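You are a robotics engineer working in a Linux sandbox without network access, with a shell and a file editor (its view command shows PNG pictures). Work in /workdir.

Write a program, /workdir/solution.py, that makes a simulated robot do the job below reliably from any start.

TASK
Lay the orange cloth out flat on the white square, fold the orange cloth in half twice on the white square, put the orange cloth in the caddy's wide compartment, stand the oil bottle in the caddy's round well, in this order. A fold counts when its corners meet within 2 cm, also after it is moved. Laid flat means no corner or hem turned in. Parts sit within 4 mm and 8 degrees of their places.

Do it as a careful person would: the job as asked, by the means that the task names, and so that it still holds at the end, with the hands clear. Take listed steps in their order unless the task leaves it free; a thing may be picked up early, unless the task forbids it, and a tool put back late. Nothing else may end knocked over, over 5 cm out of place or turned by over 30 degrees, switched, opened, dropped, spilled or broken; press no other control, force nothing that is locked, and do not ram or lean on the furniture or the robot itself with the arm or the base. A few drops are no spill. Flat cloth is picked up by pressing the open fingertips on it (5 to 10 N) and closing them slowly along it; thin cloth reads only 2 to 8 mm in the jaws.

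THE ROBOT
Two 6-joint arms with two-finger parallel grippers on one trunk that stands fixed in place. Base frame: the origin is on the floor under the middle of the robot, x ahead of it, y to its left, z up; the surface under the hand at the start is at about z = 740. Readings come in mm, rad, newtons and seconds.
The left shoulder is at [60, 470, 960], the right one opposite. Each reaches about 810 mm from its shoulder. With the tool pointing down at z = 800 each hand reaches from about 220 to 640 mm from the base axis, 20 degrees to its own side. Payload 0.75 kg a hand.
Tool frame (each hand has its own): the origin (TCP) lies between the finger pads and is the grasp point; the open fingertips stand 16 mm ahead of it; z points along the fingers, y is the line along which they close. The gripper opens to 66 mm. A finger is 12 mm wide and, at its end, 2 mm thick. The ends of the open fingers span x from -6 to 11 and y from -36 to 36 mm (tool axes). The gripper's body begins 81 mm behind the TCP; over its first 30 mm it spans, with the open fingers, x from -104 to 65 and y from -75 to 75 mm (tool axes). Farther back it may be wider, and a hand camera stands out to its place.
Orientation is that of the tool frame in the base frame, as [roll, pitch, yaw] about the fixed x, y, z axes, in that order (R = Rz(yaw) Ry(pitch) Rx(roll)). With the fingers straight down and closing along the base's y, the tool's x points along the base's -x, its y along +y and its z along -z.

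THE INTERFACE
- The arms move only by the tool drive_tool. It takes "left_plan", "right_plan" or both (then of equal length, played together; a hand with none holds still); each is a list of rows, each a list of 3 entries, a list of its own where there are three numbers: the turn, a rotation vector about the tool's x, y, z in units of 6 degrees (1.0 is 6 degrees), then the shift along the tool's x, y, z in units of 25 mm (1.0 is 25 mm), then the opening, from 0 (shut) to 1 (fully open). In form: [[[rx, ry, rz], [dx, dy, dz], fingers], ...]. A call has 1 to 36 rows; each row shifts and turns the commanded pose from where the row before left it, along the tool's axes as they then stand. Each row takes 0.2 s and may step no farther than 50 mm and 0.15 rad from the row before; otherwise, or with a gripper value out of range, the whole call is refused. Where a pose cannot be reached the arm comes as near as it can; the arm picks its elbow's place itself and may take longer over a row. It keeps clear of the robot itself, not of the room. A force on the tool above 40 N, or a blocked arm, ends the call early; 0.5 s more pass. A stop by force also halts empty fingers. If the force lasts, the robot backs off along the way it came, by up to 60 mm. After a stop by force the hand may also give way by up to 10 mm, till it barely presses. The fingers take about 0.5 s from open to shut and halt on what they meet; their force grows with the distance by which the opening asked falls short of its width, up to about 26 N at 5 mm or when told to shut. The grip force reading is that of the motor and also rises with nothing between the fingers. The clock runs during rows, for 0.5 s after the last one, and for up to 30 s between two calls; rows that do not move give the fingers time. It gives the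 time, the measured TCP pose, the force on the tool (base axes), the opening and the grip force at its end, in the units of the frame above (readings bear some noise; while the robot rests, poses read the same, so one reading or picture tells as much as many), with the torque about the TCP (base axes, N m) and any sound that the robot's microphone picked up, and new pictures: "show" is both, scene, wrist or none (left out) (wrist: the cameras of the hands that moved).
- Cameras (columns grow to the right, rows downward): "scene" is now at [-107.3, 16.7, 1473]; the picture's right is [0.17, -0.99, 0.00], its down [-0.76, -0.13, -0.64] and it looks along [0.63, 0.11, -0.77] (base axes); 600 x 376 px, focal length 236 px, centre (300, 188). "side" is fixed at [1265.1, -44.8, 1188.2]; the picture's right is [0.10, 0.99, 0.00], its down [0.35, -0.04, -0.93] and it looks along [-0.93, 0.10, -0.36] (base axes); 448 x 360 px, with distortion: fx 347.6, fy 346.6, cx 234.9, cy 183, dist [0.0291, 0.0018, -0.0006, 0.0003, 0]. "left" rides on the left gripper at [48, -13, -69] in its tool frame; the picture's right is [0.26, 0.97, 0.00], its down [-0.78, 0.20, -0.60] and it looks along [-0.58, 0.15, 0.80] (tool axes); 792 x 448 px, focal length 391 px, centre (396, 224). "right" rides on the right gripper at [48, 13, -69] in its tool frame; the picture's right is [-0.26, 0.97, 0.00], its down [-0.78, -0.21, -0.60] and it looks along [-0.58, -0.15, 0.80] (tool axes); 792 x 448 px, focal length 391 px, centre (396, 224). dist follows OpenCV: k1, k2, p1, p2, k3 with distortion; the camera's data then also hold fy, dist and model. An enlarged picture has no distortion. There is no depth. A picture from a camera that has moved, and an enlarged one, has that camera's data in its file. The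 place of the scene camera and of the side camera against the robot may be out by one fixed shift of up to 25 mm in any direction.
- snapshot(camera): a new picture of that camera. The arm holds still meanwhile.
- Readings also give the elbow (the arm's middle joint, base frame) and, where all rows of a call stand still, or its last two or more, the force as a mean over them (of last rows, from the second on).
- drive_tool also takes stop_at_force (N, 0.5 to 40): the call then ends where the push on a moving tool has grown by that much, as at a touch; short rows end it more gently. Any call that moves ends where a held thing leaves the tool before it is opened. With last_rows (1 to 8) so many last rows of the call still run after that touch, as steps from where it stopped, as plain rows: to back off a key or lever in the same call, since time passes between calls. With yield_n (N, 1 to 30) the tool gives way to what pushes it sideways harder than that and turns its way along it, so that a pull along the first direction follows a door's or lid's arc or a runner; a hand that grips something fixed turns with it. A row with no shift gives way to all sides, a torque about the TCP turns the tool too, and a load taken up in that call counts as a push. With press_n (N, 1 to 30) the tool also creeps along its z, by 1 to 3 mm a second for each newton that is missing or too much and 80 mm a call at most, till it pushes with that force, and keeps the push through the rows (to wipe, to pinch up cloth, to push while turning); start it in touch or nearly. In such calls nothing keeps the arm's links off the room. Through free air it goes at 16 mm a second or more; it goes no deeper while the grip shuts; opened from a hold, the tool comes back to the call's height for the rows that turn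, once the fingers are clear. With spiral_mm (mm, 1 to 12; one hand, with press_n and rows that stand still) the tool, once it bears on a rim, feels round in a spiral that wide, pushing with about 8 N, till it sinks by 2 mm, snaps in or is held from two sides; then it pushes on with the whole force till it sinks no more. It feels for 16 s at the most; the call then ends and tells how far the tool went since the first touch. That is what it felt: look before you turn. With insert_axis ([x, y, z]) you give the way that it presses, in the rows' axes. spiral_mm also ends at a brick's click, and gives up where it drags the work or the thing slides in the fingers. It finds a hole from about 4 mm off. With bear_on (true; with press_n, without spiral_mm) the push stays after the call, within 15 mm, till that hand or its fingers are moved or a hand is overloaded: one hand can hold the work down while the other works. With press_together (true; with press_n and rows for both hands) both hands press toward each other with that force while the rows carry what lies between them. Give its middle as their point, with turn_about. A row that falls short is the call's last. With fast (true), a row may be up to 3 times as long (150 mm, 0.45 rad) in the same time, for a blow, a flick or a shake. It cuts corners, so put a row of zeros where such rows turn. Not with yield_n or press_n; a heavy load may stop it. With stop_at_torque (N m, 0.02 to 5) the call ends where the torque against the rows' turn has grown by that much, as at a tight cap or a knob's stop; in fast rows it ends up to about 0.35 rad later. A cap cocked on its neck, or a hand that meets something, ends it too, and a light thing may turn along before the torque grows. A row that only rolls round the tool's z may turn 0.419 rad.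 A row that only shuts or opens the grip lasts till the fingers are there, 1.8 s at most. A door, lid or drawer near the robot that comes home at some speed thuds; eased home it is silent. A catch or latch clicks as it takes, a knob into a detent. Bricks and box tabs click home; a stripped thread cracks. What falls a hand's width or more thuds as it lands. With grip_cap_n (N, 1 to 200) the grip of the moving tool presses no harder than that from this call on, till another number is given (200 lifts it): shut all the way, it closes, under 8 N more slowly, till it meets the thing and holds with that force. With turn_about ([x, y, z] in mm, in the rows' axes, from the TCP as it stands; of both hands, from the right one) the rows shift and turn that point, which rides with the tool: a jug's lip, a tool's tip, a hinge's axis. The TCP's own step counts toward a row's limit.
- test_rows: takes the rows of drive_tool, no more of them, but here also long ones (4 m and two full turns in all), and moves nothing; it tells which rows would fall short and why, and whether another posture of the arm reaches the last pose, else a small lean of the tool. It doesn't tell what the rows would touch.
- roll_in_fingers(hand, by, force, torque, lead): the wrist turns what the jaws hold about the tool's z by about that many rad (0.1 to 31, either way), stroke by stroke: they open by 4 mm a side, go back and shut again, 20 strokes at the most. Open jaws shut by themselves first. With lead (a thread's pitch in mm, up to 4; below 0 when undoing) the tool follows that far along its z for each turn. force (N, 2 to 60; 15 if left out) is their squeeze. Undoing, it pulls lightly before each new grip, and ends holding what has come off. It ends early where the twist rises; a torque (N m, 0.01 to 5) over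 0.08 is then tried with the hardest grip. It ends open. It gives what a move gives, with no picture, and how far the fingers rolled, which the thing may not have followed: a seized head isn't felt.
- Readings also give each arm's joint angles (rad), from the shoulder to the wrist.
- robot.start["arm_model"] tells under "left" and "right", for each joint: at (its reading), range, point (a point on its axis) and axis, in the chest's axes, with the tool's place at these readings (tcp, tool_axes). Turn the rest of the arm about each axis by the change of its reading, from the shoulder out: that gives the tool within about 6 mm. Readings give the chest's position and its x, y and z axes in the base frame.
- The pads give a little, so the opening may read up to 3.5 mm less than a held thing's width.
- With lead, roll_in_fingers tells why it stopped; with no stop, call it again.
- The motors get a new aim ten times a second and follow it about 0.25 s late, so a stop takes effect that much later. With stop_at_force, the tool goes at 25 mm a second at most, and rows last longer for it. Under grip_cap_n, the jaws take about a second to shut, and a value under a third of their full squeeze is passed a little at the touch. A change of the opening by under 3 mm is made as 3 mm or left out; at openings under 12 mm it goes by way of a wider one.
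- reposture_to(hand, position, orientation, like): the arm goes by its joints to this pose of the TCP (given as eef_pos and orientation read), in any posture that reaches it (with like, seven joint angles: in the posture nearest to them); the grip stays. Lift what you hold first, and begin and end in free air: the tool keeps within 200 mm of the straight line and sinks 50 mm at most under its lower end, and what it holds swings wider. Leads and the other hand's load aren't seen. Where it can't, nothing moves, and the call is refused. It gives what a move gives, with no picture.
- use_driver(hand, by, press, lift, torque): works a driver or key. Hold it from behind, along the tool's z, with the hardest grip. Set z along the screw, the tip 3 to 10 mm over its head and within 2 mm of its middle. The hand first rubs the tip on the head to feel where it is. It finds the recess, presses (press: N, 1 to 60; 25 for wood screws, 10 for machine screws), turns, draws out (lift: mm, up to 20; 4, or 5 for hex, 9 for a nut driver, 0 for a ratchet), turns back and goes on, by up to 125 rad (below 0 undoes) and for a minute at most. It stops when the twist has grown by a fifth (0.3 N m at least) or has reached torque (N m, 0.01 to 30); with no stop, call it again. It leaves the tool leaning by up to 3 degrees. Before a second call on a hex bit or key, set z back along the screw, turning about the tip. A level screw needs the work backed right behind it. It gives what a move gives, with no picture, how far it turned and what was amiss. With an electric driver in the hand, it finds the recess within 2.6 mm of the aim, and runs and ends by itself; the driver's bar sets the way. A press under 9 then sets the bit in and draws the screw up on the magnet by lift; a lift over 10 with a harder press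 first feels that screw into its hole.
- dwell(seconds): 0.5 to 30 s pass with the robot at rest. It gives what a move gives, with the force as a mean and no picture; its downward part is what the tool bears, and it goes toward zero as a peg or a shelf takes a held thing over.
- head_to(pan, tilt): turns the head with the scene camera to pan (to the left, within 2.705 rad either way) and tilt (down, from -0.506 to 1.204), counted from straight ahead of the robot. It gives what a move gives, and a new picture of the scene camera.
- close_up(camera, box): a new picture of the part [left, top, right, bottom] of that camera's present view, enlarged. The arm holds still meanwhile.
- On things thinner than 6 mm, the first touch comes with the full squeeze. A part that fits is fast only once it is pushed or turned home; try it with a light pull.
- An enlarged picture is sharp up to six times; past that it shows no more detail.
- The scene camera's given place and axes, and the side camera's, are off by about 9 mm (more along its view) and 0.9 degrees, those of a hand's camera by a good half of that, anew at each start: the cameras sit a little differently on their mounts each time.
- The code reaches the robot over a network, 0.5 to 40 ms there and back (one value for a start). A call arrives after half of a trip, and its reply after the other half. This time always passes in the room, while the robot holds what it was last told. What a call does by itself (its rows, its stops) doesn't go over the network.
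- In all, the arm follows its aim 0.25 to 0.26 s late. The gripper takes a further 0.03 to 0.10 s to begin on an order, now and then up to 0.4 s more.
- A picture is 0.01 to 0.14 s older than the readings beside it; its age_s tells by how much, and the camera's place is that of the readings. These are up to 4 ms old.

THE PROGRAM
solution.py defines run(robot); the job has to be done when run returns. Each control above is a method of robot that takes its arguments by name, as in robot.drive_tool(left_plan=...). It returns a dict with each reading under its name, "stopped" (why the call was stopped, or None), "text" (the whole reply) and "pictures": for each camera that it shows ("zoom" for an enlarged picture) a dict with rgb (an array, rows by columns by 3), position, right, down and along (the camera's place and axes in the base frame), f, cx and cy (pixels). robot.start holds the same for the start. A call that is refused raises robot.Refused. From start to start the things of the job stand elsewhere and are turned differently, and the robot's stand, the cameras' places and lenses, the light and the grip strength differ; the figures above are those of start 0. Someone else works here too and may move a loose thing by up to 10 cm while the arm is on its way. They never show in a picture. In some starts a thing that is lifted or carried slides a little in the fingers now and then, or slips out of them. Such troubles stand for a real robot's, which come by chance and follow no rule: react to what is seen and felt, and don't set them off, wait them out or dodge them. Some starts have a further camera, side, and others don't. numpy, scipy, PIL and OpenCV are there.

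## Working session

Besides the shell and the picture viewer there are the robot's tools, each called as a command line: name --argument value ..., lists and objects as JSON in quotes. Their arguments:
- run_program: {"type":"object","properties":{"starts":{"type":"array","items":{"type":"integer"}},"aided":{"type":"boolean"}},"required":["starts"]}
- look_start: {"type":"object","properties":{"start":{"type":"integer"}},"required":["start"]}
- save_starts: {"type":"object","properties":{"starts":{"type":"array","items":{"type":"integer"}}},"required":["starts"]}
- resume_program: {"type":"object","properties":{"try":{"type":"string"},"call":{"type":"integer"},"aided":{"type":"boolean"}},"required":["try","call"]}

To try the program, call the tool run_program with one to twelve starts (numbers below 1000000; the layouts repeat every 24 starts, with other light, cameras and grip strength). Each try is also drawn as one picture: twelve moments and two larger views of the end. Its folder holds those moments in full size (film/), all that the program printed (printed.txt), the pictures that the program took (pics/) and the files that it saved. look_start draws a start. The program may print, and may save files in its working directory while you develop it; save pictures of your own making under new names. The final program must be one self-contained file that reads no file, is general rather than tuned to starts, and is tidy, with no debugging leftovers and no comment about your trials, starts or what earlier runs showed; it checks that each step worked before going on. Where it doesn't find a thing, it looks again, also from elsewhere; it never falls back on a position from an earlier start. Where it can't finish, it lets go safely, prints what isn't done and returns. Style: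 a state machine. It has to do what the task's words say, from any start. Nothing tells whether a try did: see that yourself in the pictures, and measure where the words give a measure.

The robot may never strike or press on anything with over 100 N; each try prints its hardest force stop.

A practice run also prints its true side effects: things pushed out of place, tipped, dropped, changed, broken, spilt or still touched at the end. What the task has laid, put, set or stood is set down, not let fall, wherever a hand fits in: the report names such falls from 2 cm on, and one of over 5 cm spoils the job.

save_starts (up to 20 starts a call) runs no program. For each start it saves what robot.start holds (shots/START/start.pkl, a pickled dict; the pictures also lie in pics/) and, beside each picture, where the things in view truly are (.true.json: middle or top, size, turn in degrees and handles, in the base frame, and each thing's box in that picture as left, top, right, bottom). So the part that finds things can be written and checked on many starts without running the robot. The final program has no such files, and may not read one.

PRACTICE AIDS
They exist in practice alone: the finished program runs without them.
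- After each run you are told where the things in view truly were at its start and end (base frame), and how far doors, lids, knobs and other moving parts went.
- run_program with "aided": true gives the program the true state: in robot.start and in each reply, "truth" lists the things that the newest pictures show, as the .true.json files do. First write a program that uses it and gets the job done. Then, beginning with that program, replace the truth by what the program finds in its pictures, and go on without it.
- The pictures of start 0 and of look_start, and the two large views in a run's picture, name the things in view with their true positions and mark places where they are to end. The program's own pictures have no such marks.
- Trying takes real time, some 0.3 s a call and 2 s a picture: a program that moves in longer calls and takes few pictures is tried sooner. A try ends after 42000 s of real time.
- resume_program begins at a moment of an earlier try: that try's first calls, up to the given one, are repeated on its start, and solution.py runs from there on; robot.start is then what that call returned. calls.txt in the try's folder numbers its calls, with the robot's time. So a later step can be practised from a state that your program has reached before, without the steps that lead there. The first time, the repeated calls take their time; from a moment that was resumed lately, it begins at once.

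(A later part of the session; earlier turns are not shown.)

```bash
cd /workdir; ls src; cat build.sh final.sh; wc -l src/*.py; cat src/stack.py
```

```text
base.py
cloth.py
e1.py
e2.py
e3.py
e4.py
exp_common.py
grip.py
handling.py
job_bottle.py
job_flat.py
job_fold.py
job_look.py
main.py
r10.py
r11.py
r12.py
r13.py
r14.py
r15.py
r16.py
r17.py
r18.py
r19.py
r20.py
r21.py
r22.py
r23.py
r24.py
r25.py
r26.py
r27.py
r28.py
r29.py
r3.py
r30.py
r31.py
r32.py
r33.py
r34.py
r35.py
r36.py
r37.py
r38.py
r39.py
r4.py
r40.py
r41.py
r42.py
r43.py
r5.py
r6.py
r7.py
r8.py
r9.py
stack.py
things.py
vision.py
x1.py
x2.py
x3.py
x4.py
x5.py
#!/bin/sh
cd /workdir; cat src/base.py src/vision.py src/cloth.py src/things.py src/handling.py src/grip.py src/job_look.py src/job_flat.py src/job_fold.py src/job_bottle.py src/exp_common.py src/e4.py "$@" > solution.py; python3 -m py_compile solution.py
#!/bin/sh
cd /workdir; cat src/base.py src/vision.py src/cloth.py src/things.py src/handling.py src/grip.py src/job_look.py src/job_flat.py src/job_fold.py src/job_bottle.py src/main.py > solution.py; python3 -m py_compile solution.py
   332 src/base.py
   179 src/cloth.py
    19 src/e1.py
    36 src/e2.py
    80 src/e3.py
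   102 src/e4.py
    25 src/exp_common.py
    53 src/grip.py
   326 src/handling.py
   120 src/job_bottle.py
   268 src/job_flat.py
   102 src/job_fold.py
   166 src/job_look.py
     4 src/main.py
    51 src/r10.py
    33 src/r11.py
    22 src/r12.py
    19 src/r13.py
    33 src/r14.py
    11 src/r15.py
     7 src/r16.py
     2 src/r17.py
    21 src/r18.py
     2 src/r19.py
     2 src/r20.py
     7 src/r21.py
     6 src/r22.py
    14 src/r23.py
    13 src/r24.py
    20 src/r25.py
    41 src/r26.py
    14 src/r27.py
    21 src/r28.py
     5 src/r29.py
    63 src/r3.py
    15 src/r30.py
     8 src/r31.py
     6 src/r32.py
     6 src/r33.py
    10 src/r34.py
    26 src/r35.py
    25 src/r36.py
    10 src/r37.py
     8 src/r38.py
     5 src/r39.py
    85 src/r4.py
    15 src/r40.py
    24 src/r41.py
    23 src/r42.py
    36 src/r43.py
    47 src/r5.py
    31 src/r6.py
    72 src/r7.py
    24 src/r8.py
    18 src/r9.py
    27 src/stack.py
    99 src/things.py
   231 src/vision.py
   141 src/x1.py
    11 src/x2.py
    49 src/x3.py
    57 src/x4.py
    55 src/x5.py
  3383 total


def corner_spread(view, corner, yaw, show=None):
    """How far apart the corners of a folded cloth look from its open side, where each hem shows as a dark line.

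    The outermost corners come from the silhouette, the top one from the end of the innermost line.
    """
    step = 0.25
    grid = np.stack(np.meshgrid(np.arange(-30, 45, step), np.arange(-30, 60, step), indexing="ij"), -1)
    pixels = view.project(raised(corner + turned(grid * [-1, 1], yaw), TABLE + 4))
    rgb = np.stack([sample(channel, pixels) for channel in cv2.split(cv2.GaussianBlur(view.rgb, (0, 0), 1.2))], -1)
    warm = warmth(rgb)
    white, orange = np.median(warm[:40, 40:]), np.median(warm[200:, 240:])
    cloth = ndimage.binary_opening(warm > white + 0.4 * (orange - white), iterations=2) & view.inside(pixels)
    labels, count = ndimage.label(ndimage.binary_closing(np.pad(cloth, 8, "edge"), iterations=6)[8:-8, 8:-8])
    if orange < white + 0.1 or not count:
        return None
    cloth = labels == 1 + np.argmax(np.bincount(labels.ravel())[1:])
    points = [grid[cloth][np.argmin(grid[cloth] @ heading(angle))] for angle in (0.3, np.pi / 2 - 0.3)]
    light = ndimage.gaussian_filter(np.log(rgb.sum(-1) + 30), (2.0, 1.0))
    labels, _ = ndimage.label((ndimage.correlate1d(light, [-1, 0, 0, 0, 1], 1) > 0.17) & cloth)
    lines = [grid[box][labels[box] == index] for index, box in enumerate(ndimage.find_objects(labels), 1)]
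    lines = [line for line in lines if np.ptp(line[:, 0]) > 7 and line[0, 0] < points[0][0] + 25]
    if lines:
        points.append(max((line[line[:, 0] < line[0, 0] + 3].max(0) - [3, 0] for line in lines), key=lambda end: end[1]))
    if show is not None: show(rgb, (labels > 0), points, step)
    return max(norm(a - b) for a in points for b in points)
```

```bash
cd /workdir; cat src/job_look.py; cat src/job_fold.py; cat src/r43.py
```

```text
# ---------------------------------------------------------------- the job

NEAR, FAR = (3, 0), (2, 1)  # the corners for the left and the right hand
TIME_LIMIT = 1500.0  # seconds
TURNED_IN = 9.5  # a corner that looks cut off by more is folded
CURLED = {3: 4.3, 0: 6.0}  # a near corner that looks cut off by more points up
SCOOPS = ((12, 3.5), (14, 3.5), (10, 3.5), (8, 3.5), (12, 2.8), (10, 2.6), (4, 2.0), (0, 2.0), (0, 2.0))  # rise, least hold


class Job:
    """A state machine: each state is a method that acts, checks the outcome and gives the next state, or None."""

    STEPS = ("lay the cloth flat on the square", "fold it in half twice", "put it in the caddy", "stand the bottle in the well")
    HEAD_POSES = ((0.0, 0.85), (-0.25, 0.95), (0.25, 0.75))

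    def __init__(self, robot):
        self.robot = robot
        self.arms = Arms(robot)
        self.eyes = Eyes(robot, self.arms)
        self.handler = Handler(self.arms)
        self.done = [False] * len(self.STEPS)
        self.spent = collections.Counter()
        self.random = np.random.default_rng(0)
        self.square, self.view, self.cloth = None, None, None
        self.well, self.caddy_yaw, self.grip = None, 0.0, None
        self.just_held, self.flaps, self.cuts = [], [], None
        self.wear = np.zeros(4)  # how often each corner has been pinched
        self.spine_end, self.inset = None, 0.0

    def run(self):
        state = self.find_square
        while state and (self.arms.last["time_s"] < TIME_LIMIT or self.done[1]):
            try:
                state = state()
            except self.robot.Refused:
                state = self.start_over if self.spend("refusal", 3) else None
        try:
            self.free_hands()
            self.step_aside()
            self.park(["right"])
        except self.robot.Refused:
            print("Not done: take the hands clear")
        for step, done in zip(self.STEPS, self.done):
            if not done:
                print("Not done:", step)

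    def spend(self, what, most):
        """Counts an attempt; False once there have been too many."""
        self.spent[what] += 1
        return self.spent[what] <= most

    def free_hands(self):
        if self.grip:
            self.leave_bottle()
        if self.handler.held:
            self.handler.let_go(list(self.handler.held))

    def start_over(self):
        for hand in HANDS:
            self.arms.take_over(hand)
        self.free_hands()
        return self.find_square if self.square is None else self.take_bottle if self.done[2] else self.survey

    # ------------------------------------------------------------ moving about and looking

    def park(self, hands=HANDS, wide=True):
        """Lifts the hands and takes them to the sides, out of the scene camera's way."""
        paths = {}
        for hand in hands:
            tip, axes = self.arms.aim(hand)
            place = np.array([340.0, 470.0 * SIDE[hand], 1010.0])
            if not wide:
                place = np.array([np.clip(tip[0], 330.0, 520.0), self.square[1] + 250.0 * SIDE[hand], 900.0])
                place[1] = SIDE[hand] * max(SIDE[hand] * place[1], 230.0)
            if norm(tip - place) > 30:
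                paths[hand] = [(raised(tip, max(tip[2], 840.0)), axes), (place, attitude(-0.3 * SIDE[hand]), 36.0)]
        if paths:
            self.arms.move(paths, speed=240)
        for hand in hands:
            if hand in self.arms.unsure or norm(self.arms.miss(hand)) > 14:
                self.arms.take_over(hand)

    def step_aside(self):
        """Takes the left hand out of the view of the caddy and the bottle."""
        tip, axes = self.arms.aim("left")
        place = np.array([290.0, 610.0, 1030.0])
        if norm(tip - place) > 30:
            self.arms.move({"left": [(raised(tip, max(tip[2], 930.0)), axes), (place, attitude(0.5))]}, speed=240)

    def find_square(self):
        """Finds the white square, and from the hands' pictures of it how the arms and cameras truly sit."""
        self.park()
        self.eyes.turn_head(*self.HEAD_POSES[self.spent["square"]])
        middle = rough_square(self.eyes.scene(raised(rectangle(np.array([520.0, 20.0]), (680, 800)), TABLE)))
        if middle is not None:
            scene = self.eyes.scene(raised(rectangle(middle, SQUARE + 130), TABLE))
            self.square = self.eyes.calibrate(middle, scene, self.shots_around(middle))
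        if self.square is not None:
            return self.take_tip
        return self.find_square if self.spend("square", len(self.HEAD_POSES) - 1) else None

    def shots_around(self, middle):
        shots = {hand: [] for hand in HANDS}
        for around, distance, height in ((1.6, 370, 260), (2.4, 270, 330), (1.4, 250, 280), (1.8, 220, 180)):
            paths = {}
            for hand in HANDS:
                tip = raised(middle + distance * heading(SIDE[hand] * around), TABLE + height + 20 * self.spent["square"])
                tip[0] = np.clip(tip[0], 290.0, 560.0)
                toward = middle - tip[:2]
                paths[hand] = [(tip, attitude(bearing(toward), np.arctan2(norm(toward), height) - 0.42), FULL_OPEN)]
            self.arms.move(paths, speed=240)
            self.arms.rest(HANDS, show="wrist")
            for hand in HANDS:
                shots[hand].append(self.eyes.raw_wrist(hand))
        return shots

    def see_cloth(self):
        zone = rectangle(self.square + [0, -170], (680, 820))
        outline = orange_outline(self.eyes.scene(raised(zone, TABLE)), self.square)
        if outline is not None:
            low, high = outline.points.min(0), outline.points.max(0)
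            zone = rectangle((low + high) / 2, np.maximum(high - low + 70, (200, 460)))
            self.view = self.eyes.scene(raised(zone, TABLE))
            outline = orange_outline(self.view, self.square) or outline
        self.cloth = outline
        return outline

    def look_down(self, hand, place, back, z, tilt):
        """A hand's picture from above a place."""
        yaw = radial(hand, place)
        spot, tip = place - back * heading(yaw), self.arms.aim(hand)[0]
        height = max(z, TABLE + BOTTLE_HEIGHT + 45)
        self.arms.move({hand: [(raised(tip, max(tip[2], height)),),
                               (raised(spot, height), attitude(yaw, tilt), FULL_OPEN), (raised(spot, z),)]})
        self.arms.rest([hand], show="wrist")
        return self.eyes.wrist(hand)

    def caddy_views(self):
        """Pictures of the caddy and the bottle: the scene camera's, and as long as more are wanted, the left hand's."""
        self.step_aside()
        yield self.see_caddy()
        for offset in ((20, 420), (100, 300), (-60, 560)):
            view = self.look_down("left", self.square + offset, 0.0, TABLE + 300, 0.55)
            self.note_caddy(view)
            yield view
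        self.step_aside()

    def see_caddy(self):
        view = self.eyes.scene(raised(rectangle(self.square + [20, 420], (520, 560)), CADDY_TOP))
        self.note_caddy(view)
        return view

    def note_caddy(self, view):
        """Finds the well and the caddy's heading; a well that is hidden keeps its last place."""
        well = find_well(view, self.square + [100, 330], 140)
        if well is not None:
            self.well, self.caddy_yaw = well, caddy_yaw(view, well)

    def find_caddy(self):
        return any(self.well is not None for _ in self.caddy_views())

    def on_table(self, pinch):
        offset = pinch.middle - self.square
        return bool(pinch.stance) and offset[0] > 14 - TABLE_FRONT and offset[1] > 14 - TABLE_RIGHT

    # ------------------------------------------------------------ states that fold the cloth and put it away

    def fold_once(self):
        """Lifted by the middles of its side hems, the cloth hangs in half; it is laid down so, spine first."""
        arms, corners = self.arms, Sheet(self.cloth).corners
        pinches = []
        for hand, near, far in (("left", 3, 2), ("right", 0, 1)):
            middle = (corners[near] + corners[far]) / 2
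            pinches.append(Pinch.along_hem(hand, middle, corners[far] - corners[near], self.cloth.middle - middle, 11.0, 40.0, True))
        if not all(map(self.on_table, pinches)):
            return self.take_hem
        if pinches[0].yaw < 0:
            pinches[0].face_about()  # the left hand needs half a turn to the right for the second fold
        if not self.handler.pinch(pinches):
            self.handler.let_go(HANDS)
            return self.survey
        self.inset = self.cloth.depth(arms.pose("left")[0]) + 40.0 * abs(pinches[0].tilt)  # a slanted pleat swings the flap farther
        span = norm(arms.pose("left")[0] - arms.pose("right")[0])
        room = (SQUARE - np.mean(Sheet(self.cloth).sides[1::2])) / 2 - 8
        end = np.array([max(self.square[0] - 158, 345.0 if self.square[1] > -30 else 0.0),
                        self.square[1] + np.clip(60 - self.square[1], 8 - room, room)])
        if not self.handler.lay(end + [200, 0], end, 132.0, span + 2, ease=4.0):
            self.handler.let_go(HANDS)
            return self.survey
        self.spine_end = arms.pose("right")[0][:2]
        self.handler.let_go(["right"], sweep=(-22.0, 0.0))
        return self.fold_twice

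    def fold_twice(self):
        """The left hand, which has kept its hold, folds the strip's left half onto the right one."""
        self.park(["right"])
        sheet = Sheet(self.cloth) if self.see_cloth() else None
        start = self.arms.pose("left")[0][:2]
        along = unit(self.spine_end - start)
        edge = sheet and crossing((start, along), (sheet.corners[0], unit(sheet.corners[1] - sheet.corners[0])))
        if edge is None or norm(edge - self.spine_end) > 35 or not 125 < sheet.sides[0] < 175:
            self.handler.let_go(["left"])
            return self.survey
        stretch = max(norm(edge - SHOULDER["left"][:2]) - 707, 0.0)  # so does the lean that a long reach forces on the hand
        self.handler.fan(edge + turned([9.0 - self.inset - stretch / 4, -2.0], bearing(along)))
        self.spent["spine"] = 0
        return self.pat_corner

    def pat_corner(self):
        """A finger smooths down the four corners, where a curled one would prop up the others."""
        self.step_aside()
        if self.see_cloth() is None:
            return self.survey
        sheet = Sheet(self.cloth)
        pinch = Pinch("right", sheet.corners[1] - 3.0 * sheet.inward[1], sheet.inward[1], FULL_OPEN)
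        if self.on_table(pinch):
            self.handler.smooth([pinch])
            self.park(["right"])
        return self.check_quarter

    def check_quarter(self):
        self.step_aside()
        if self.see_cloth() is None:
            return self.survey
        sides = Sheet(self.cloth).sides
        if sides.min() < 130 or sides.max() > 185:
            return self.survey
        self.done[1] = True
        return self.take_spine

    def take_spine(self):
        """The left hand takes the middle of the last fold, which faces the caddy and wraps all the layers."""
        if not self.find_caddy() or not self.spend("spine", len(SCOOPS)):
            return None
        corners = Sheet(self.cloth).corners
        rise, least = SCOOPS[self.spent["spine"] - 1]
        self.handler.scoop(corners[2:].mean(0), turned(unit(corners[2] - corners[3]), -np.pi / 2), rise)
        if not self.handler.holds("left") or self.arms.width("left") < least:
            self.handler.slip_off(["left"])
            return self.check_quarter
        return self.stow_cloth

    def stow_cloth(self):
        """Trailing behind the hand, the folded cloth slides over the caddy's wall and sinks into the compartment.

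        The hand rights itself on the way, since a leaning gripper would reach as far as the bottle.
        """
        arms = self.arms
        tip, axes = arms.aim("left")
        arms.move({"left": [(raised(tip[:2] - 30 * unit(axes[:2, 2]), TABLE + 38),)]}, speed=110)
        middle, way = self.well - WELL_TO_COMPARTMENT * heading(self.caddy_yaw), heading(self.caddy_yaw + np.pi / 2)
        path = ((-175, 75, SCOOP_LEAN), (-70, 66, 0.7), (-20, 44, 0.4), (20, 34, 0.1), (62, 34, 0.08))
        self.handler.put_down({"left": [(raised(middle + gone * way, TABLE + height), leant(attitude(self.caddy_yaw), -way, lean))
                                        for gone, height, lean in path]}, 85)
        self.handler.let_go(["left"], floor=CADDY_FLOOR + 6)
        return self.check_stowed

    def check_stowed(self):
        """A quarter that covers the middle of the compartment's floor lies within its walls."""
        self.step_aside()
        if self.see_cloth():
            return self.check_quarter
        if len(covered_floor(self.see_caddy(), self.well, self.caddy_yaw)) < 6:
            return self.survey
        self.done[2] = True
        return self.take_bottle
class Exp4(Exp):
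    looked = False; folds = 0
    def corner_views(self, tag, K, poses):
        A = self.arms
        for n, (yaw, tilt, back, h) in enumerate(poses):
            tip = raised(K - back * heading(yaw), TABLE + h); now = A.aim('right')[0]
            A.move({'right': ([(raised(tip, TABLE + 110), attitude(yaw, tilt), FULL_OPEN)] if n == 0 else [(raised((tip + now) / 2, TABLE + 45),)]) + [(tip, attitude(yaw, tilt), FULL_OPEN)]})
            A.rest(['right'], show='wrist'); v = self.eyes.wrist('right'); u = v.project(raised(K, TABLE + 5)); r = v.f * 50 / norm(raised(K, TABLE) - v.position)
            box = np.r_[np.clip(u - [r * 1.3, r * .85], 0, v.size - 30), np.clip(u + [r * 1.3, r * .6], 30, v.size)]
            z = View(self.robot.close_up(camera='right', box=[int(b) for b in box])['pictures']['zoom']).placed(v.position, v.axes)
            self.keep(f'{tag}{n}', z, None, self.t)
    def fold_once(self):
        self.looked = False; self.folds += 1; return super().fold_once()
    def check_quarter(self):
        s = super().check_quarter()
        if not self.looked and self.cloth is not None:
            self.looked = True; K = Sheet(self.cloth).corners[1]
            self.zoom('corner_top', K + [-15, 15], (110, 170))
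            self.corner_views('corner_w', K, ((1.57, 0.0, 55, 25), (1.57, 0.45, 60, 17), (2.1, 0.3, 60, 20), (1.0, 0.3, 60, 20)))
            self.park(['right'])
        return s
    def take_spine(self):
        if self.arms.last['time_s'] > 400 or self.spent['spine']: return super().take_spine()
        for depth in ((9, 14, 19), (14, 19, 9), (19, 14, 9))[(self.var + self.folds) % 3][:2]:
            c = Sheet(self.cloth).corners
            self.handler.scoop(c[2:].mean(0), turned(unit(c[2] - c[3]), -np.pi / 2), 12, depth)
            print('SCOOP depth', depth, 'w', self.arms.width('left')); self.handler.slip_off(['left']); self.step_aside(); self.tag = 'check_scooped'; self.see_cloth()
        return self.shake_out
    def shake_out(self):
        self.done = [False] * 4; sh = Sheet(self.cloth); self.spent['lay'] = self.spent['short'] = 0
        return self.draw_out(Pinch('right', sh.corners[1] + 30 * sh.inward[1], sh.inward[1], 30.0))
def run(robot):
    J = begin(robot, Exp4); A = J.arms; state = J.survey if getattr(robot, "flat", False) else J.take_tip
    while state and (A.last['time_s'] < 600 or J.done[0]) and not J.done[2] and J.spent['spine'] < 4:
        state = step(J, state)
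    print('END', state, A.last['time_s'], J.done)
```

```bash
cd /workdir; cat src/job_flat.py; cat src/e4.py src/exp_common.py src/r28.py src/r40.py
```

```text
    # ------------------------------------------------------------ states that lay the cloth flat

    def survey(self):
        """Looks at the free cloth and picks the next step from how open it lies."""
        self.done = [False] * len(self.STEPS)
        self.park(wide=False)
        cloth = self.see_cloth()
        if cloth is None:
            return self.search_cloth
        sheet = Sheet(cloth)
        slack = 1.0 + 0.1 * np.clip(self.spent["lay"] - 4, 0, 4)
        turned_in = sheet.cuts > TURNED_IN * slack
        curl = {k: sheet.cuts[k] / CURLED[k] for k in NEAR}
        if self.lies_spread():
            rounds, before, self.cuts = self.spent["smooth"], self.cuts, sheet.cuts
            self.flaps = [k for k in range(4) if turned_in[k] and (rounds <= 1 or sheet.cuts[k] < before[k] - 3)
                          or rounds == 0 and (k in FAR or curl[k] > 1)]
            if self.flaps and self.spend("smooth", 4):
                return self.smooth_corners
        slack += 0.25 * np.clip(self.wear[list(FAR)].mean() - 1, 0, 1)  # one more lay would bring worn corners near
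        if not turned_in.any() and max(curl.values()) < slack ** 2 and self.lies_open(1.9):
            if self.lies_open(slack) and self.lies_on_square():
                self.done[0] = True
                return self.fold_once
            if self.spend("tug", 2):
                return self.tug
        if cloth.area > 0.58 * CLOTH ** 2 and self.spent["hem"] < (6 if cloth.area > 0.85 * CLOTH ** 2 else 3):
            return self.take_hem
        return self.take_tip

    def lies_spread(self):
        """Whether nothing but corners is turned in."""
        sheet = Sheet(self.cloth)
        return self.cloth.area > 0.93 * CLOTH ** 2 and sheet.fill > 0.94 and max(sheet.waviness) < 30

    def lies_open(self, slack):
        """Whether the outline is a full rectangle with straight sides."""
        sheet = Sheet(self.cloth)
        return (self.cloth.area > (1.02 - 0.035 * slack) * CLOTH ** 2 and sheet.fill > 1 - 0.015 * slack
                and max(sheet.waviness) < 9 * slack and abs(sheet.sides[0] - sheet.sides[2]) < 12 * slack)

    def lies_on_square(self):
        return np.abs(self.cloth.points - self.square).max() < SQUARE / 2 + 1 and abs(Sheet(self.cloth).yaw) < 0.13

    def flat_place(self):
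        """Where the open cloth is best laid: on the square, as near to the hands' common reach as that allows."""
        return self.square + np.clip([470.0, 0.0] - self.square, [-22, -18], [22, 18])

    def corner_pinches(self, sheet, pair, insets, opening):
        """For the left and the right corner of a pair, as far as insets names them and the hands reach them."""
        pinches = [Pinch(hand, sheet.corners[k] + insets[k] * sheet.inward[k], sheet.inward[k], opening, partner=sheet.corners[other])
                   for hand, k, other in zip(HANDS, pair, pair[::-1]) if k in insets]
        pinches = [pinch for pinch in pinches if self.on_table(pinch)]
        if pinches:
            self.park([hand for hand in HANDS if hand not in (pinch.hand for pinch in pinches)], wide=False)
        return pinches

    def smooth_corners(self):
        """A corner that has been pinched stays folded over until a finger has pressed it flat."""
        sheet = Sheet(self.cloth)
        insets = {k: max(-3.0, min(2 * sheet.gaps[k] - 42, sheet.gaps[k] - 4)) for k in self.flaps}
        for pair in (NEAR, FAR):
            pinches = self.corner_pinches(sheet, pair, insets, FULL_OPEN)
            if pinches:
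                self.handler.smooth(pinches)
        return self.survey

    def slide_to(self, place):
        """Two fingertips near the leading corners slide the open cloth to a place and pull it straight."""
        sheet = Sheet(self.cloth)
        ahead = 1.0 if place[0] > sheet.middle[0] else -1.0
        for behind, inside in ((32.0, 18.0), (45.0, 15.0), (60.0, 13.0), (80.0, 13.0), (110.0, 13.0)):
            strokes = {}
            for hand, index in zip(HANDS, FAR if ahead > 0 else NEAR):
                inset = np.array([ahead * behind, SIDE[hand] * inside])
                goal = place + np.array([ahead * np.mean(sheet.sides[::2]), SIDE[hand] * (sheet.sides[2 - int(ahead)] + 8)]) / 2
                strokes[hand] = (sheet.corners[index] - turned(inset, sheet.yaw), goal - inset)
            if self.handler.drag(strokes):
                return True
        return False

    def tug(self):
        return self.survey if self.slide_to(self.flat_place()) else self.take_hem

    def take_tip(self):
        """The right hand takes the likeliest corner and draws the cloth out by it."""
        self.park()
        cloth = self.see_cloth()
        if cloth is None:
            return self.search_cloth
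        tips = [(corner_odds(self.view, cloth, tip) + self.random.uniform(0.0, 0.3), tip) for tip in cloth.tips]
        tips += [(-9.0, Tip(point, unit(cloth.middle - point))) for point in cloth.points[::20]]
        choices = []
        for odds, tip in tips:
            pinch = Pinch.at_tip("right", tip, opening=30.0 + 8.0 * min(self.spent["miss"], 2))
            if self.on_table(pinch):
                again = any(norm(tip.place - spot) < 50 for spot in self.just_held)
                choices.append((odds - 0.5 * pinch.tilt - 2.0 * pinch.askew - 2.5 * again, pinch))
        self.just_held, self.spent["hem"] = [], 0
        if not choices:
            return self.fetch
        return self.draw_out(max(choices, key=lambda choice: choice[0])[1])

    def draw_out(self, pinch):
        start = np.array([max(335.0, self.square[0] - 225), min(self.square[1] + 240, 175.0)])
        if self.handler.pinch([pinch]) and self.handler.lay_kite(start, start + 540 * heading(-1.36)):
            self.spent["miss"] = self.spent["tail"] = self.spent["apex"] = 0
            return self.take_tail
        self.spent["miss"] += 1
        self.handler.let_go(["right"])
        return self.take_tip

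    def search_cloth(self):
        """Cloth that the scene camera doesn't show on the table is looked for in the caddy, and with the hands' cameras."""
        if not self.spend("search", 4):
            return None
        self.park()
        if self.see_cloth():
            return self.survey
        spots = covered_floor(self.see_caddy(), self.well, self.caddy_yaw) if self.find_caddy() else []
        if spots:
            return self.bring(Pinch("left", np.mean(spots, 0) - [0, 20], [0, 1], 40.0), 190.0)
        for hand, offset in (("left", (0, 100)), ("right", (-100, -250)), ("right", (100, -350))):
            self.cloth = orange_outline(self.look_down(hand, self.square + offset, 0.0, TABLE + 300, 0.55), self.square)
            self.park([hand])
            if self.cloth:
                return self.fetch
        return None

    def fetch(self):
        """Cloth with no tip in the right hand's reach is taken anywhere by its edge, with either hand."""
        cloth = self.cloth
        pinches = [Pinch(hand, point, cloth.middle - point, 40.0) for point in cloth.points[::10] for hand in HANDS]
        pinches = [pinch for pinch in pinches if self.on_table(pinch)]
        if not pinches or not self.spend("fetch", 4):
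            return None
        return self.bring(min(pinches, key=lambda pinch: pinch.tilt + pinch.askew + abs(pinch.middle[1]) / 500), 40.0)

    def bring(self, pinch, height):
        """Takes the cloth by this pinch to where both hands reach it."""
        if pinch.stance and self.handler.pinch([pinch]):
            self.arms.move({pinch.hand: [(raised(pinch.middle, TABLE + height),), (np.array([400.0, -60.0, TABLE + height]),)]})
        self.handler.let_go([pinch.hand])
        return self.take_tip

    def drop_anchor(self):
        self.just_held = [self.arms.pose("right")[0][:2]]
        self.handler.let_go(list(self.handler.held) or ["right"])
        return self.take_tip

    def take_tail(self):
        """The left hand takes the hem near the far end; stretched between the hands, the cloth hangs as a triangle."""
        cloth = self.see_cloth()
        if cloth is None:
            return self.drop_anchor
        anchor = self.arms.pose("right")[0][:2]
        reaches = np.linalg.norm(cloth.points - anchor, axis=1)
        index = int(np.argmax(reaches))
        tail, choices = cloth.points[index], []
        for way in (1, -1):
            steps = int(np.clip(cloth.edge_from(index, way)[2] - 26, 46, 80) / Outline.STEP)
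            before, spot, after = cloth.points[(index + way * steps + np.array([-9, 0, 9])) % len(reaches)]
            pinch = Pinch.along_hem("left", spot, way * (after - before), turned(after - before, np.pi / 2), 9.0, 36.0)
            spread = abs(cross2(unit(spot - tail), unit(anchor - tail)))
            if self.on_table(pinch) and spread > 0.4:
                choices.append((min(spread, 0.75) + steps / 100 - 0.2 * pinch.tilt, pinch))
        if not choices or reaches.max() < 352 - 14 * min(self.spent["short"], 3):
            self.spent["short"] += 1
            return self.drop_anchor
        if not self.handler.pinch([max(choices, key=lambda choice: choice[0])[1]]):
            self.handler.let_go(["left"])
            self.park(["left"])
            return self.take_tail if self.spend("tail", 3) else self.drop_anchor
        span = norm(self.arms.pose("left")[0][:2] - anchor) + 5
        start = np.array([max(275.0, self.square[0] - 275), min(self.square[1] + 185, 175.0) - span / 2])
        if not self.handler.lay(start, start + [335, 0], 240.0, span):
            self.handler.let_go(HANDS)
            return self.survey
        self.handler.let_go(["left"])
        return self.take_apex

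    def take_apex(self):
        """The triangle's apex is a neighbour of the held corner; by these two the cloth hangs open."""
        self.park(["left"], wide=False)
        cloth = self.see_cloth()
        if cloth is None or not self.handler.holds("right"):
            return self.drop_anchor
        anchor = self.arms.pose("right")[0][:2]
        apex = cloth.farthest(cloth.points @ heading(np.pi + 0.25))
        pinch = Pinch.at_tip("left", apex, anchor)
        if not (self.on_table(pinch) and 205 < norm(apex.place - anchor) < 335):
            return self.drop_anchor
        if not self.handler.pinch([pinch]):
            self.handler.let_go(["left"])
            return self.take_apex if self.spend("apex", 3) else self.drop_anchor
        self.wear = self.wear.mean() + np.array([1, 0, 0, 1])
        return self.lay_toward

    def take_hem(self):
        """Both hands take the two soundest neighbouring corners of the roughly spread cloth, to turn it over by them.

        What was tucked under then lies on top. Corners that have been held stay curled up a little. That does no harm
        at the far hem, which is folded inside, so the last lay is one away from the robot, by the near corners.
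        """
        sheet, choices = Sheet(self.cloth), []
        is_spread = self.lies_spread()
        tips = sheet.tips
        if is_spread:
            tips = [Tip(corner + gap * inward, inward) if cut > TURNED_IN else tip
                    for tip, corner, inward, gap, cut in zip(tips, sheet.corners, sheet.inward, sheet.gaps, sheet.cuts)]
        flaws = 6.0 * np.maximum(sheet.skews - 0.06, 0.0) + np.clip(sheet.cuts - TURNED_IN, 0.0, 9.0) / 3
        for pair, liking in ((NEAR, 0.7 * is_spread), (FAR, 0.0), ((2, 3), -0.4), ((0, 1), -0.4)):
            left, right = (tips[k] for k in pair)
            line = left.place - right.place
            pinches = [Pinch.at_tip("left", left, right.place), Pinch.at_tip("right", right, left.place)]
            clean = left.cornerness + right.cornerness
            if (all(map(self.on_table, pinches)) and 205 < norm(line) < 335 and unit(line)[1] > -0.25
                    and (clean > 1.2 or self.cloth.area > 0.75 * CLOTH ** 2)):
                again = sum(norm(tip.place - spot) < 60 for tip in (left, right) for spot in self.just_held)
                value = liking - flaws[list(pair)].sum() - max(280 - norm(line), 0) / 20 - sum(0.2 * p.tilt + p.askew for p in pinches)
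                wear = self.wear[[pair[1], (pair[0] + 2) % 4, (pair[1] + 2) % 4, pair[0]]] + [1, 0, 0, 1]
                value -= 0.3 * np.clip(wear[[0, 3] if pair == FAR else [1, 2]] - 1, 0, 2).sum()
                if not is_spread:
                    value += 0.3 * clean - 0.2 * again + self.random.uniform(0, 0.4)
                choices.append((value, pair, pinches, wear))
        if not choices:
            return self.take_tip
        self.spent["hem"] += 1
        _, pair, pinches, wear = max(choices, key=lambda choice: choice[0])
        if not self.handler.pinch(pinches):
            self.handler.let_go(HANDS)
            return self.survey
        self.wear = wear
        return self.lay_toward if pair == FAR else self.lay_away

    def held_span(self):
        """How far apart the hands have to be to stretch the hem between them."""
        span = norm(self.arms.pose("left")[0] - self.arms.pose("right")[0])
        return span + np.clip(276 - span, 3, 16)

    def farthest(self, reach):
        """How far ahead both hands get with the held hem, when each stays within this reach of its shoulder."""
        aside = SHOULDER["left"][1] + abs(self.flat_place()[1]) - self.held_span() / 2
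        return SHOULDER["left"][0] + np.sqrt(reach ** 2 - aside ** 2)

    def lay_toward(self):
        end = max(np.clip(self.square[0] - 155, 287.0, 315.0), self.square[0] - TABLE_FRONT + 35)
        return self.lay_open(min(end + 375, self.farthest(745.0)), end)

    def lay_away(self):
        nearest = max(STAND_FRONT + 30, self.square[0] - TABLE_FRONT - 20)
        end = min(max(self.flat_place()[0] + CLOTH / 2, nearest + 345), self.farthest(705.0))
        self.wear = self.wear[[1, 0, 3, 2]]
        return self.lay_open(max(end - 375, nearest), end)

    def lay_open(self, start, end):
        """Hung by two corners, the cloth falls open; it is laid down so that the free hem trails."""
        y = self.flat_place()[1]
        laid = self.handler.lay(np.array([start, y]), np.array([end, y]), 288.0, self.held_span(), by_corners=True)
        self.just_held = [self.arms.pose(hand)[0][:2] for hand in HANDS]
        if laid:
            self.handler.slip_off(HANDS)
        else:
            self.handler.let_go(HANDS)
        self.spent["lay"] += 1
        self.spent["tug"] = self.spent["smooth"] = 0
        return self.survey

import inspect
def chain(n=2):
    names = [f.function for f in inspect.stack(0)[2:9] if f.function not in ('move', 'play', 'rest', 'step', 'run', '<dictcomp>', 'wrapped_put')]
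    return '<'.join(names[:n])
class Dev(Job):
    n = 0; tag = ''; t = None; dS = np.zeros(2)
    def __init__(self, robot):
        super().__init__(robot); A = self.arms; H = self.handler; play = A.play; put = H.put_down
        def logged(tracks, **k):
            ok = play(tracks, **k); who = chain()
            if not who.startswith(('park', 'shots', 'step_aside', 'let_go')) or not ok:
                print(f"  {who:24s}{'' if ok else ' CUT'} t={A.last['time_s']:.1f}" + ''.join(f" | {h[0]} {A.pose(h)[0]} lag{A.miss(h)} F{np.round(A.last[h + '_contact_force']).astype(int)} w{A.width(h)}" for h in tracks))
            return ok
        def wrapped_put(*a, **k):
            self.hang(); return put(*a, **k)
        pinch = H.pinch
        def logged_pinch(ps, **k):
            C = TC(self) if self.t else None
            print('  PINCH', [(p.hand[0], p.middle.round().tolist(), 'yaw %.2f tilt %.2f askew %.2f op %d' % (p.yaw, p.tilt, p.askew, p.opening), C is not None and int(np.linalg.norm(C[:, :2] - (p.middle - p.line * (p.opening / 2 - 2)), axis=1).min())) for p in ps])
            return pinch(ps, **k)
        A.play, H.put_down, H.pinch = logged, wrapped_put, logged_pinch
    def hang(self):
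        A = self.arms; hs = [h for h in HANDS if h in self.handler.held]
        if not hs: return
        P = np.mean([A.pose(h)[0] for h in hs], 0); z = P[2]
        v = self.eyes.scene(np.vstack([raised(rectangle(P, (240, 380)), TABLE), raised(rectangle(P, (60, 380)), z + 30)]))
        self.t = truth(self.robot.seen); self.keep('hang', v, None, self.t)
        if self.t: print('   hand->corners', {h: np.linalg.norm(TC(self) - A.pose(h)[0], axis=1).round().astype(int).tolist() for h in hs})
    def see_cloth(self):
        o = super().see_cloth(); self.t = truth(self.robot.seen)
        self.keep(self.tag, self.view, o, self.t)
        if o is not None and (o.area > .7 * 9e4 or self.tag.startswith('check')):
            s = Sheet(o); print('   sheet sides', s.sides, 'fill %.3f' % s.fill, 'gaps', s.gaps, 'cuts', s.cuts, 'wav', np.array(s.waviness), 'yaw %.2f' % s.yaw, 'mid', s.middle - self.square)
        if self.t and self.tag.startswith('check'): self.spread()
        return o
    def spread(self):
        C = TC(self); print('   SPREAD', self.tag, sorted(int(norm(C[i] - C[j])) for i in range(4) for j in range(i)))
    def see_caddy(self):
        v = super().see_caddy(); self.keep('caddy_' + self.tag, v, None, truth(self.robot.seen))
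        if self.well is not None: print('   well', self.well - self.square, 'yaw %.2f' % self.caddy_yaw, 'covered', len(covered_floor(v, self.well, self.caddy_yaw)))
        return v
    def watch_grip(self):
        ok = super().watch_grip(); v = self.eyes.wrist('left'); g = self.grip; foot = g.foot(*self.arms.pose('left')); b = truth(self.arms.last, 'oil bottle')
        print('   GRIP foot', foot, ok, 'changed', g.offset - g.first[0], 'swing %.2f' % (g.tilt - g.first[1]), 'well_error', g.well_error, b and {k: b[k] for k in b if k in ('top', 'middle', 'centre')}); self.keep('grip', v, None, None); return ok
    def check_stowed(self):
        s = super().check_stowed(); self.look_caddy(); return s
    def look_caddy(self):
        M = self.well - WELL_TO_COMPARTMENT * heading(self.caddy_yaw)
        v = self.eyes.scene(raised(rectangle(M, (280, 300)), 760)); self.t = truth(self.robot.seen); self.keep('stowed', v, None, self.t); self.spread()
    def keep(self, tag, v, o, t):
        self.n += 1
        print('LOOK', self.n, tag, 'area %.2f' % (o.area / 9e4) if o else None, t and np.array(t['own_corners']).astype(int).tolist(), t and (t['lies_open'], t['top_z']), 'real %d' % (time.time() - T0))
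        pickle.dump(dict(rgb=v.rgb.astype(np.uint8), position=v.position, right=v.axes[:, 0], down=v.axes[:, 1], along=v.axes[:, 2], f=v.f, cx=v.centre[0] + .5, cy=v.centre[1] + .5, square=self.square, truth=t, hands={h: (*self.arms.pose(h), self.arms.width(h)) for h in HANDS}, dS=self.dS, well=self.well, caddy_yaw=self.caddy_yaw), open(f'v{self.n:02d}_{tag}.pkl', 'wb'))
        im = np.ascontiguousarray(v.rgb.astype(np.uint8)[..., ::-1])
        if o:
            cv2.polylines(im, [v.project(raised(o.points, 741.5)).round().astype(np.int32)], True, (255, 0, 0), 1)
            for p in o.tips:
                u = v.project(raised(p.place, 741.5)).astype(int); cv2.putText(im, '%d/%.1f' % (np.degrees(p.angle), p.cornerness), tuple(u), 0, .4, (0, 90, 0), 1)
        if t:
            for k, c in enumerate(t['own_corners']):
                cv2.circle(im, tuple(v.project(np.array(c) + np.r_[self.dS, 0]).astype(int)), 3, (0, 0, 255), -1)
        cv2.imwrite(f'a{self.n:02d}_{tag}.jpg', im)
    def zoom(self, tag, P, r):
        v = self.eyes.scene(raised(rectangle(P, r), TABLE)); self.keep(tag, v, None, self.t)
    def wrist_view(self, tag, hand):
        self.arms.rest([hand], show='wrist'); self.keep(tag, self.eyes.wrist(hand), None, self.t)

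class Spy:
    def __init__(self, robot):
        self.r = robot; self.start = robot.start; self.Refused = robot.Refused; self.seen = robot.start; self.calls = 0
    def __getattr__(self, name):
        def call(**k):
            r = getattr(self.r, name)(**k); self.calls += 1
            if name == 'close_up' or r.get('pictures'): self.seen = r
            if r.get('stopped') or 'out of reach' in r['text']: print('  STOP', name, r.get('stopped'), [l for l in r['text'].split('\n') if 'out of reach' in l])
            for l in r['text'].split('\n'):
                if 'sound' in l or 'hear' in l or 'microphone' in l: print('  SOUND', l)
            return r
        return call

def begin(robot, cls=Dev):
    J = cls(Spy(robot)); A = J.arms; state = J.find_square
    while state == J.find_square: state = step(J, state)
    S = J.square; t = truth(robot.start, 'white square')
    J.dS = S - np.array(t['top'][:2]) if t else np.zeros(2); print('dS', J.dS)
    print('STATE', dict(square=S.tolist(), dS=J.dS.tolist(), offsets={h: A.offsets[h].round(5).tolist() for h in HANDS}, mount={h: J.eyes.mount[h].round(5).tolist() for h in HANDS}, pos=J.eyes.whole.position.tolist(), axes=J.eyes.whole.axes.tolist()))
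    J.var = int(round(robot.start['left_eef_pos'][0] * 10))
    return J

def TC(J): return np.array(J.t['own_corners']) + np.r_[J.dS, 0]
def step(J, state):
    J.tag = state.__name__; print('##', J.tag, J.arms.last['time_s'], 'call', J.robot.calls); return state()

def restore(robot, st, cls=Dev):
    J = cls(Spy(robot)); A = J.arms
    J.square, J.dS = np.array(st['square']), np.array(st['dS'])
    for h in HANDS:
        A.offsets[h] = np.array(st['offsets'][h]); J.eyes.mount[h] = np.array(st['mount'][h]); A.aims[h] = A.pose(h)
    J.eyes.whole = View(robot.snapshot(camera='scene')['pictures']['scene']).placed(np.array(st['pos']), np.array(st['axes']))
    J.var = 0
    return J

import time, pickle, builtins
_LOG = open('log.txt', 'w')
def print(*a):
    builtins.print(*a, file=_LOG, flush=True)
T0 = time.time()
np.set_printoptions(precision=1, suppress=True, linewidth=200)
def log(A, tag):
    s = f"{tag:10s} t={A.last['time_s']:.1f} real={time.time()-T0:.0f}"
    for h in HANDS:
        s += f" | {h[0]} aim{A.aim[h][0]} got{A.read(h)[0]} F{A.force(h)} w{A.width(h)}"
    print(s)
def truth(r, name='orange cloth'):
    for t in r.get('truth') or []:
        if t['name'] == name: return t
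def proj(c, P):
    d = np.asarray(P, float) - c['position']
    return np.stack([c['cx'] + c['f'] * (d @ c['right']) / (d @ c['along']), c['cy'] + c['f'] * (d @ c['down']) / (d @ c['along'])], -1)
def zoom(robot, name, cam, P, r):
    uv = proj(cam, P); k = cam['f'] * r / ((np.asarray(P) - cam['position']) @ cam['along'])
    H, W = cam['rgb'].shape[:2]
    rep = robot.close_up(camera=name, box=[int(max(0, uv[0] - k)), int(max(0, uv[1] - k)), int(min(W, uv[0] + k)), int(min(H, uv[1] + k))])
    t = truth(rep)
    if t: print('   cloth', t.get('own_corners'), t.get('lies_open'), t.get('top_z'), {k: v for k, v in t.items() if k not in ('own_corners','lies_open','top_z','name','corners')})
    return rep
def rel(J, tag):
    if not J.t or not hasattr(J, 'ids'): return
    C = TC(J); print('REL', tag, {n: (C[k] - C[J.ids['Br']]).round().astype(int).tolist() for n, k in J.ids.items() if n != 'Br'}, 'max', int(max(norm(C[i] - C[j]) for i in range(4) for j in range(i))))
class Exp(Dev):
    def fold_once(self):
        C = TC(self); r = np.argsort(C[:, 1])[:2]; l = np.argsort(C[:, 1])[2:]; r = r[np.argsort(C[r, 0])]; l = l[np.argsort(C[l, 0])]
        self.ids = dict(Br=r[0], Tr=r[1], Tl=l[1], Bl=l[0]); return super().fold_once()
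    def spread(self):
        super().spread(); rel(self, self.tag)
    def fold_twice(self):
        self.tag = 'check_half'; return super().fold_twice()
    def check_quarter(self):
        s = super().check_quarter()
        if self.cloth is not None:
            sh = Sheet(self.cloth); self.zoom('quarter_z', sh.middle, (200, 230))
        return s
def run(robot):
    J = begin(robot, Exp); A = J.arms; state = J.survey if getattr(robot, "flat", False) else J.take_tip
    while state and (A.last['time_s'] < 400 or J.done[0]):
        state = step(J, state)
    print('END', state, A.last['time_s'], J.done)
class Exp2(Exp):
    def pat_corner(self):
        self.tag = 'check_fanned'; self.step_aside(); self.see_cloth(); self.zoom('fanned_z', Sheet(self.cloth).middle, (200, 230)); self.tag = 'pat'
        c = Sheet(self.cloth).corners[1]
        s = super().pat_corner()
        for tag, yaw, back, z, tilt in (('wside', 1.9, 45, 28, .5), ('wtop', 1.2, 25, 70, -.15)):
            self.arms.move({'right': [(raised(c - (back + 20) * heading(yaw), TABLE + 110), attitude(yaw, tilt), FULL_OPEN), (raised(c - back * heading(yaw), TABLE + z),)]})
            self.wrist_view(tag, 'right')
        self.park(['right'])
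        return s
def run(robot):
    J = begin(robot, Exp2); A = J.arms; state = J.survey if getattr(robot, "flat", False) else J.take_tip
    while state and (A.last['time_s'] < 380 or J.done[0]) and not J.done[2]:
        state = step(J, state)
    print('END', state, A.last['time_s'], J.done)
```

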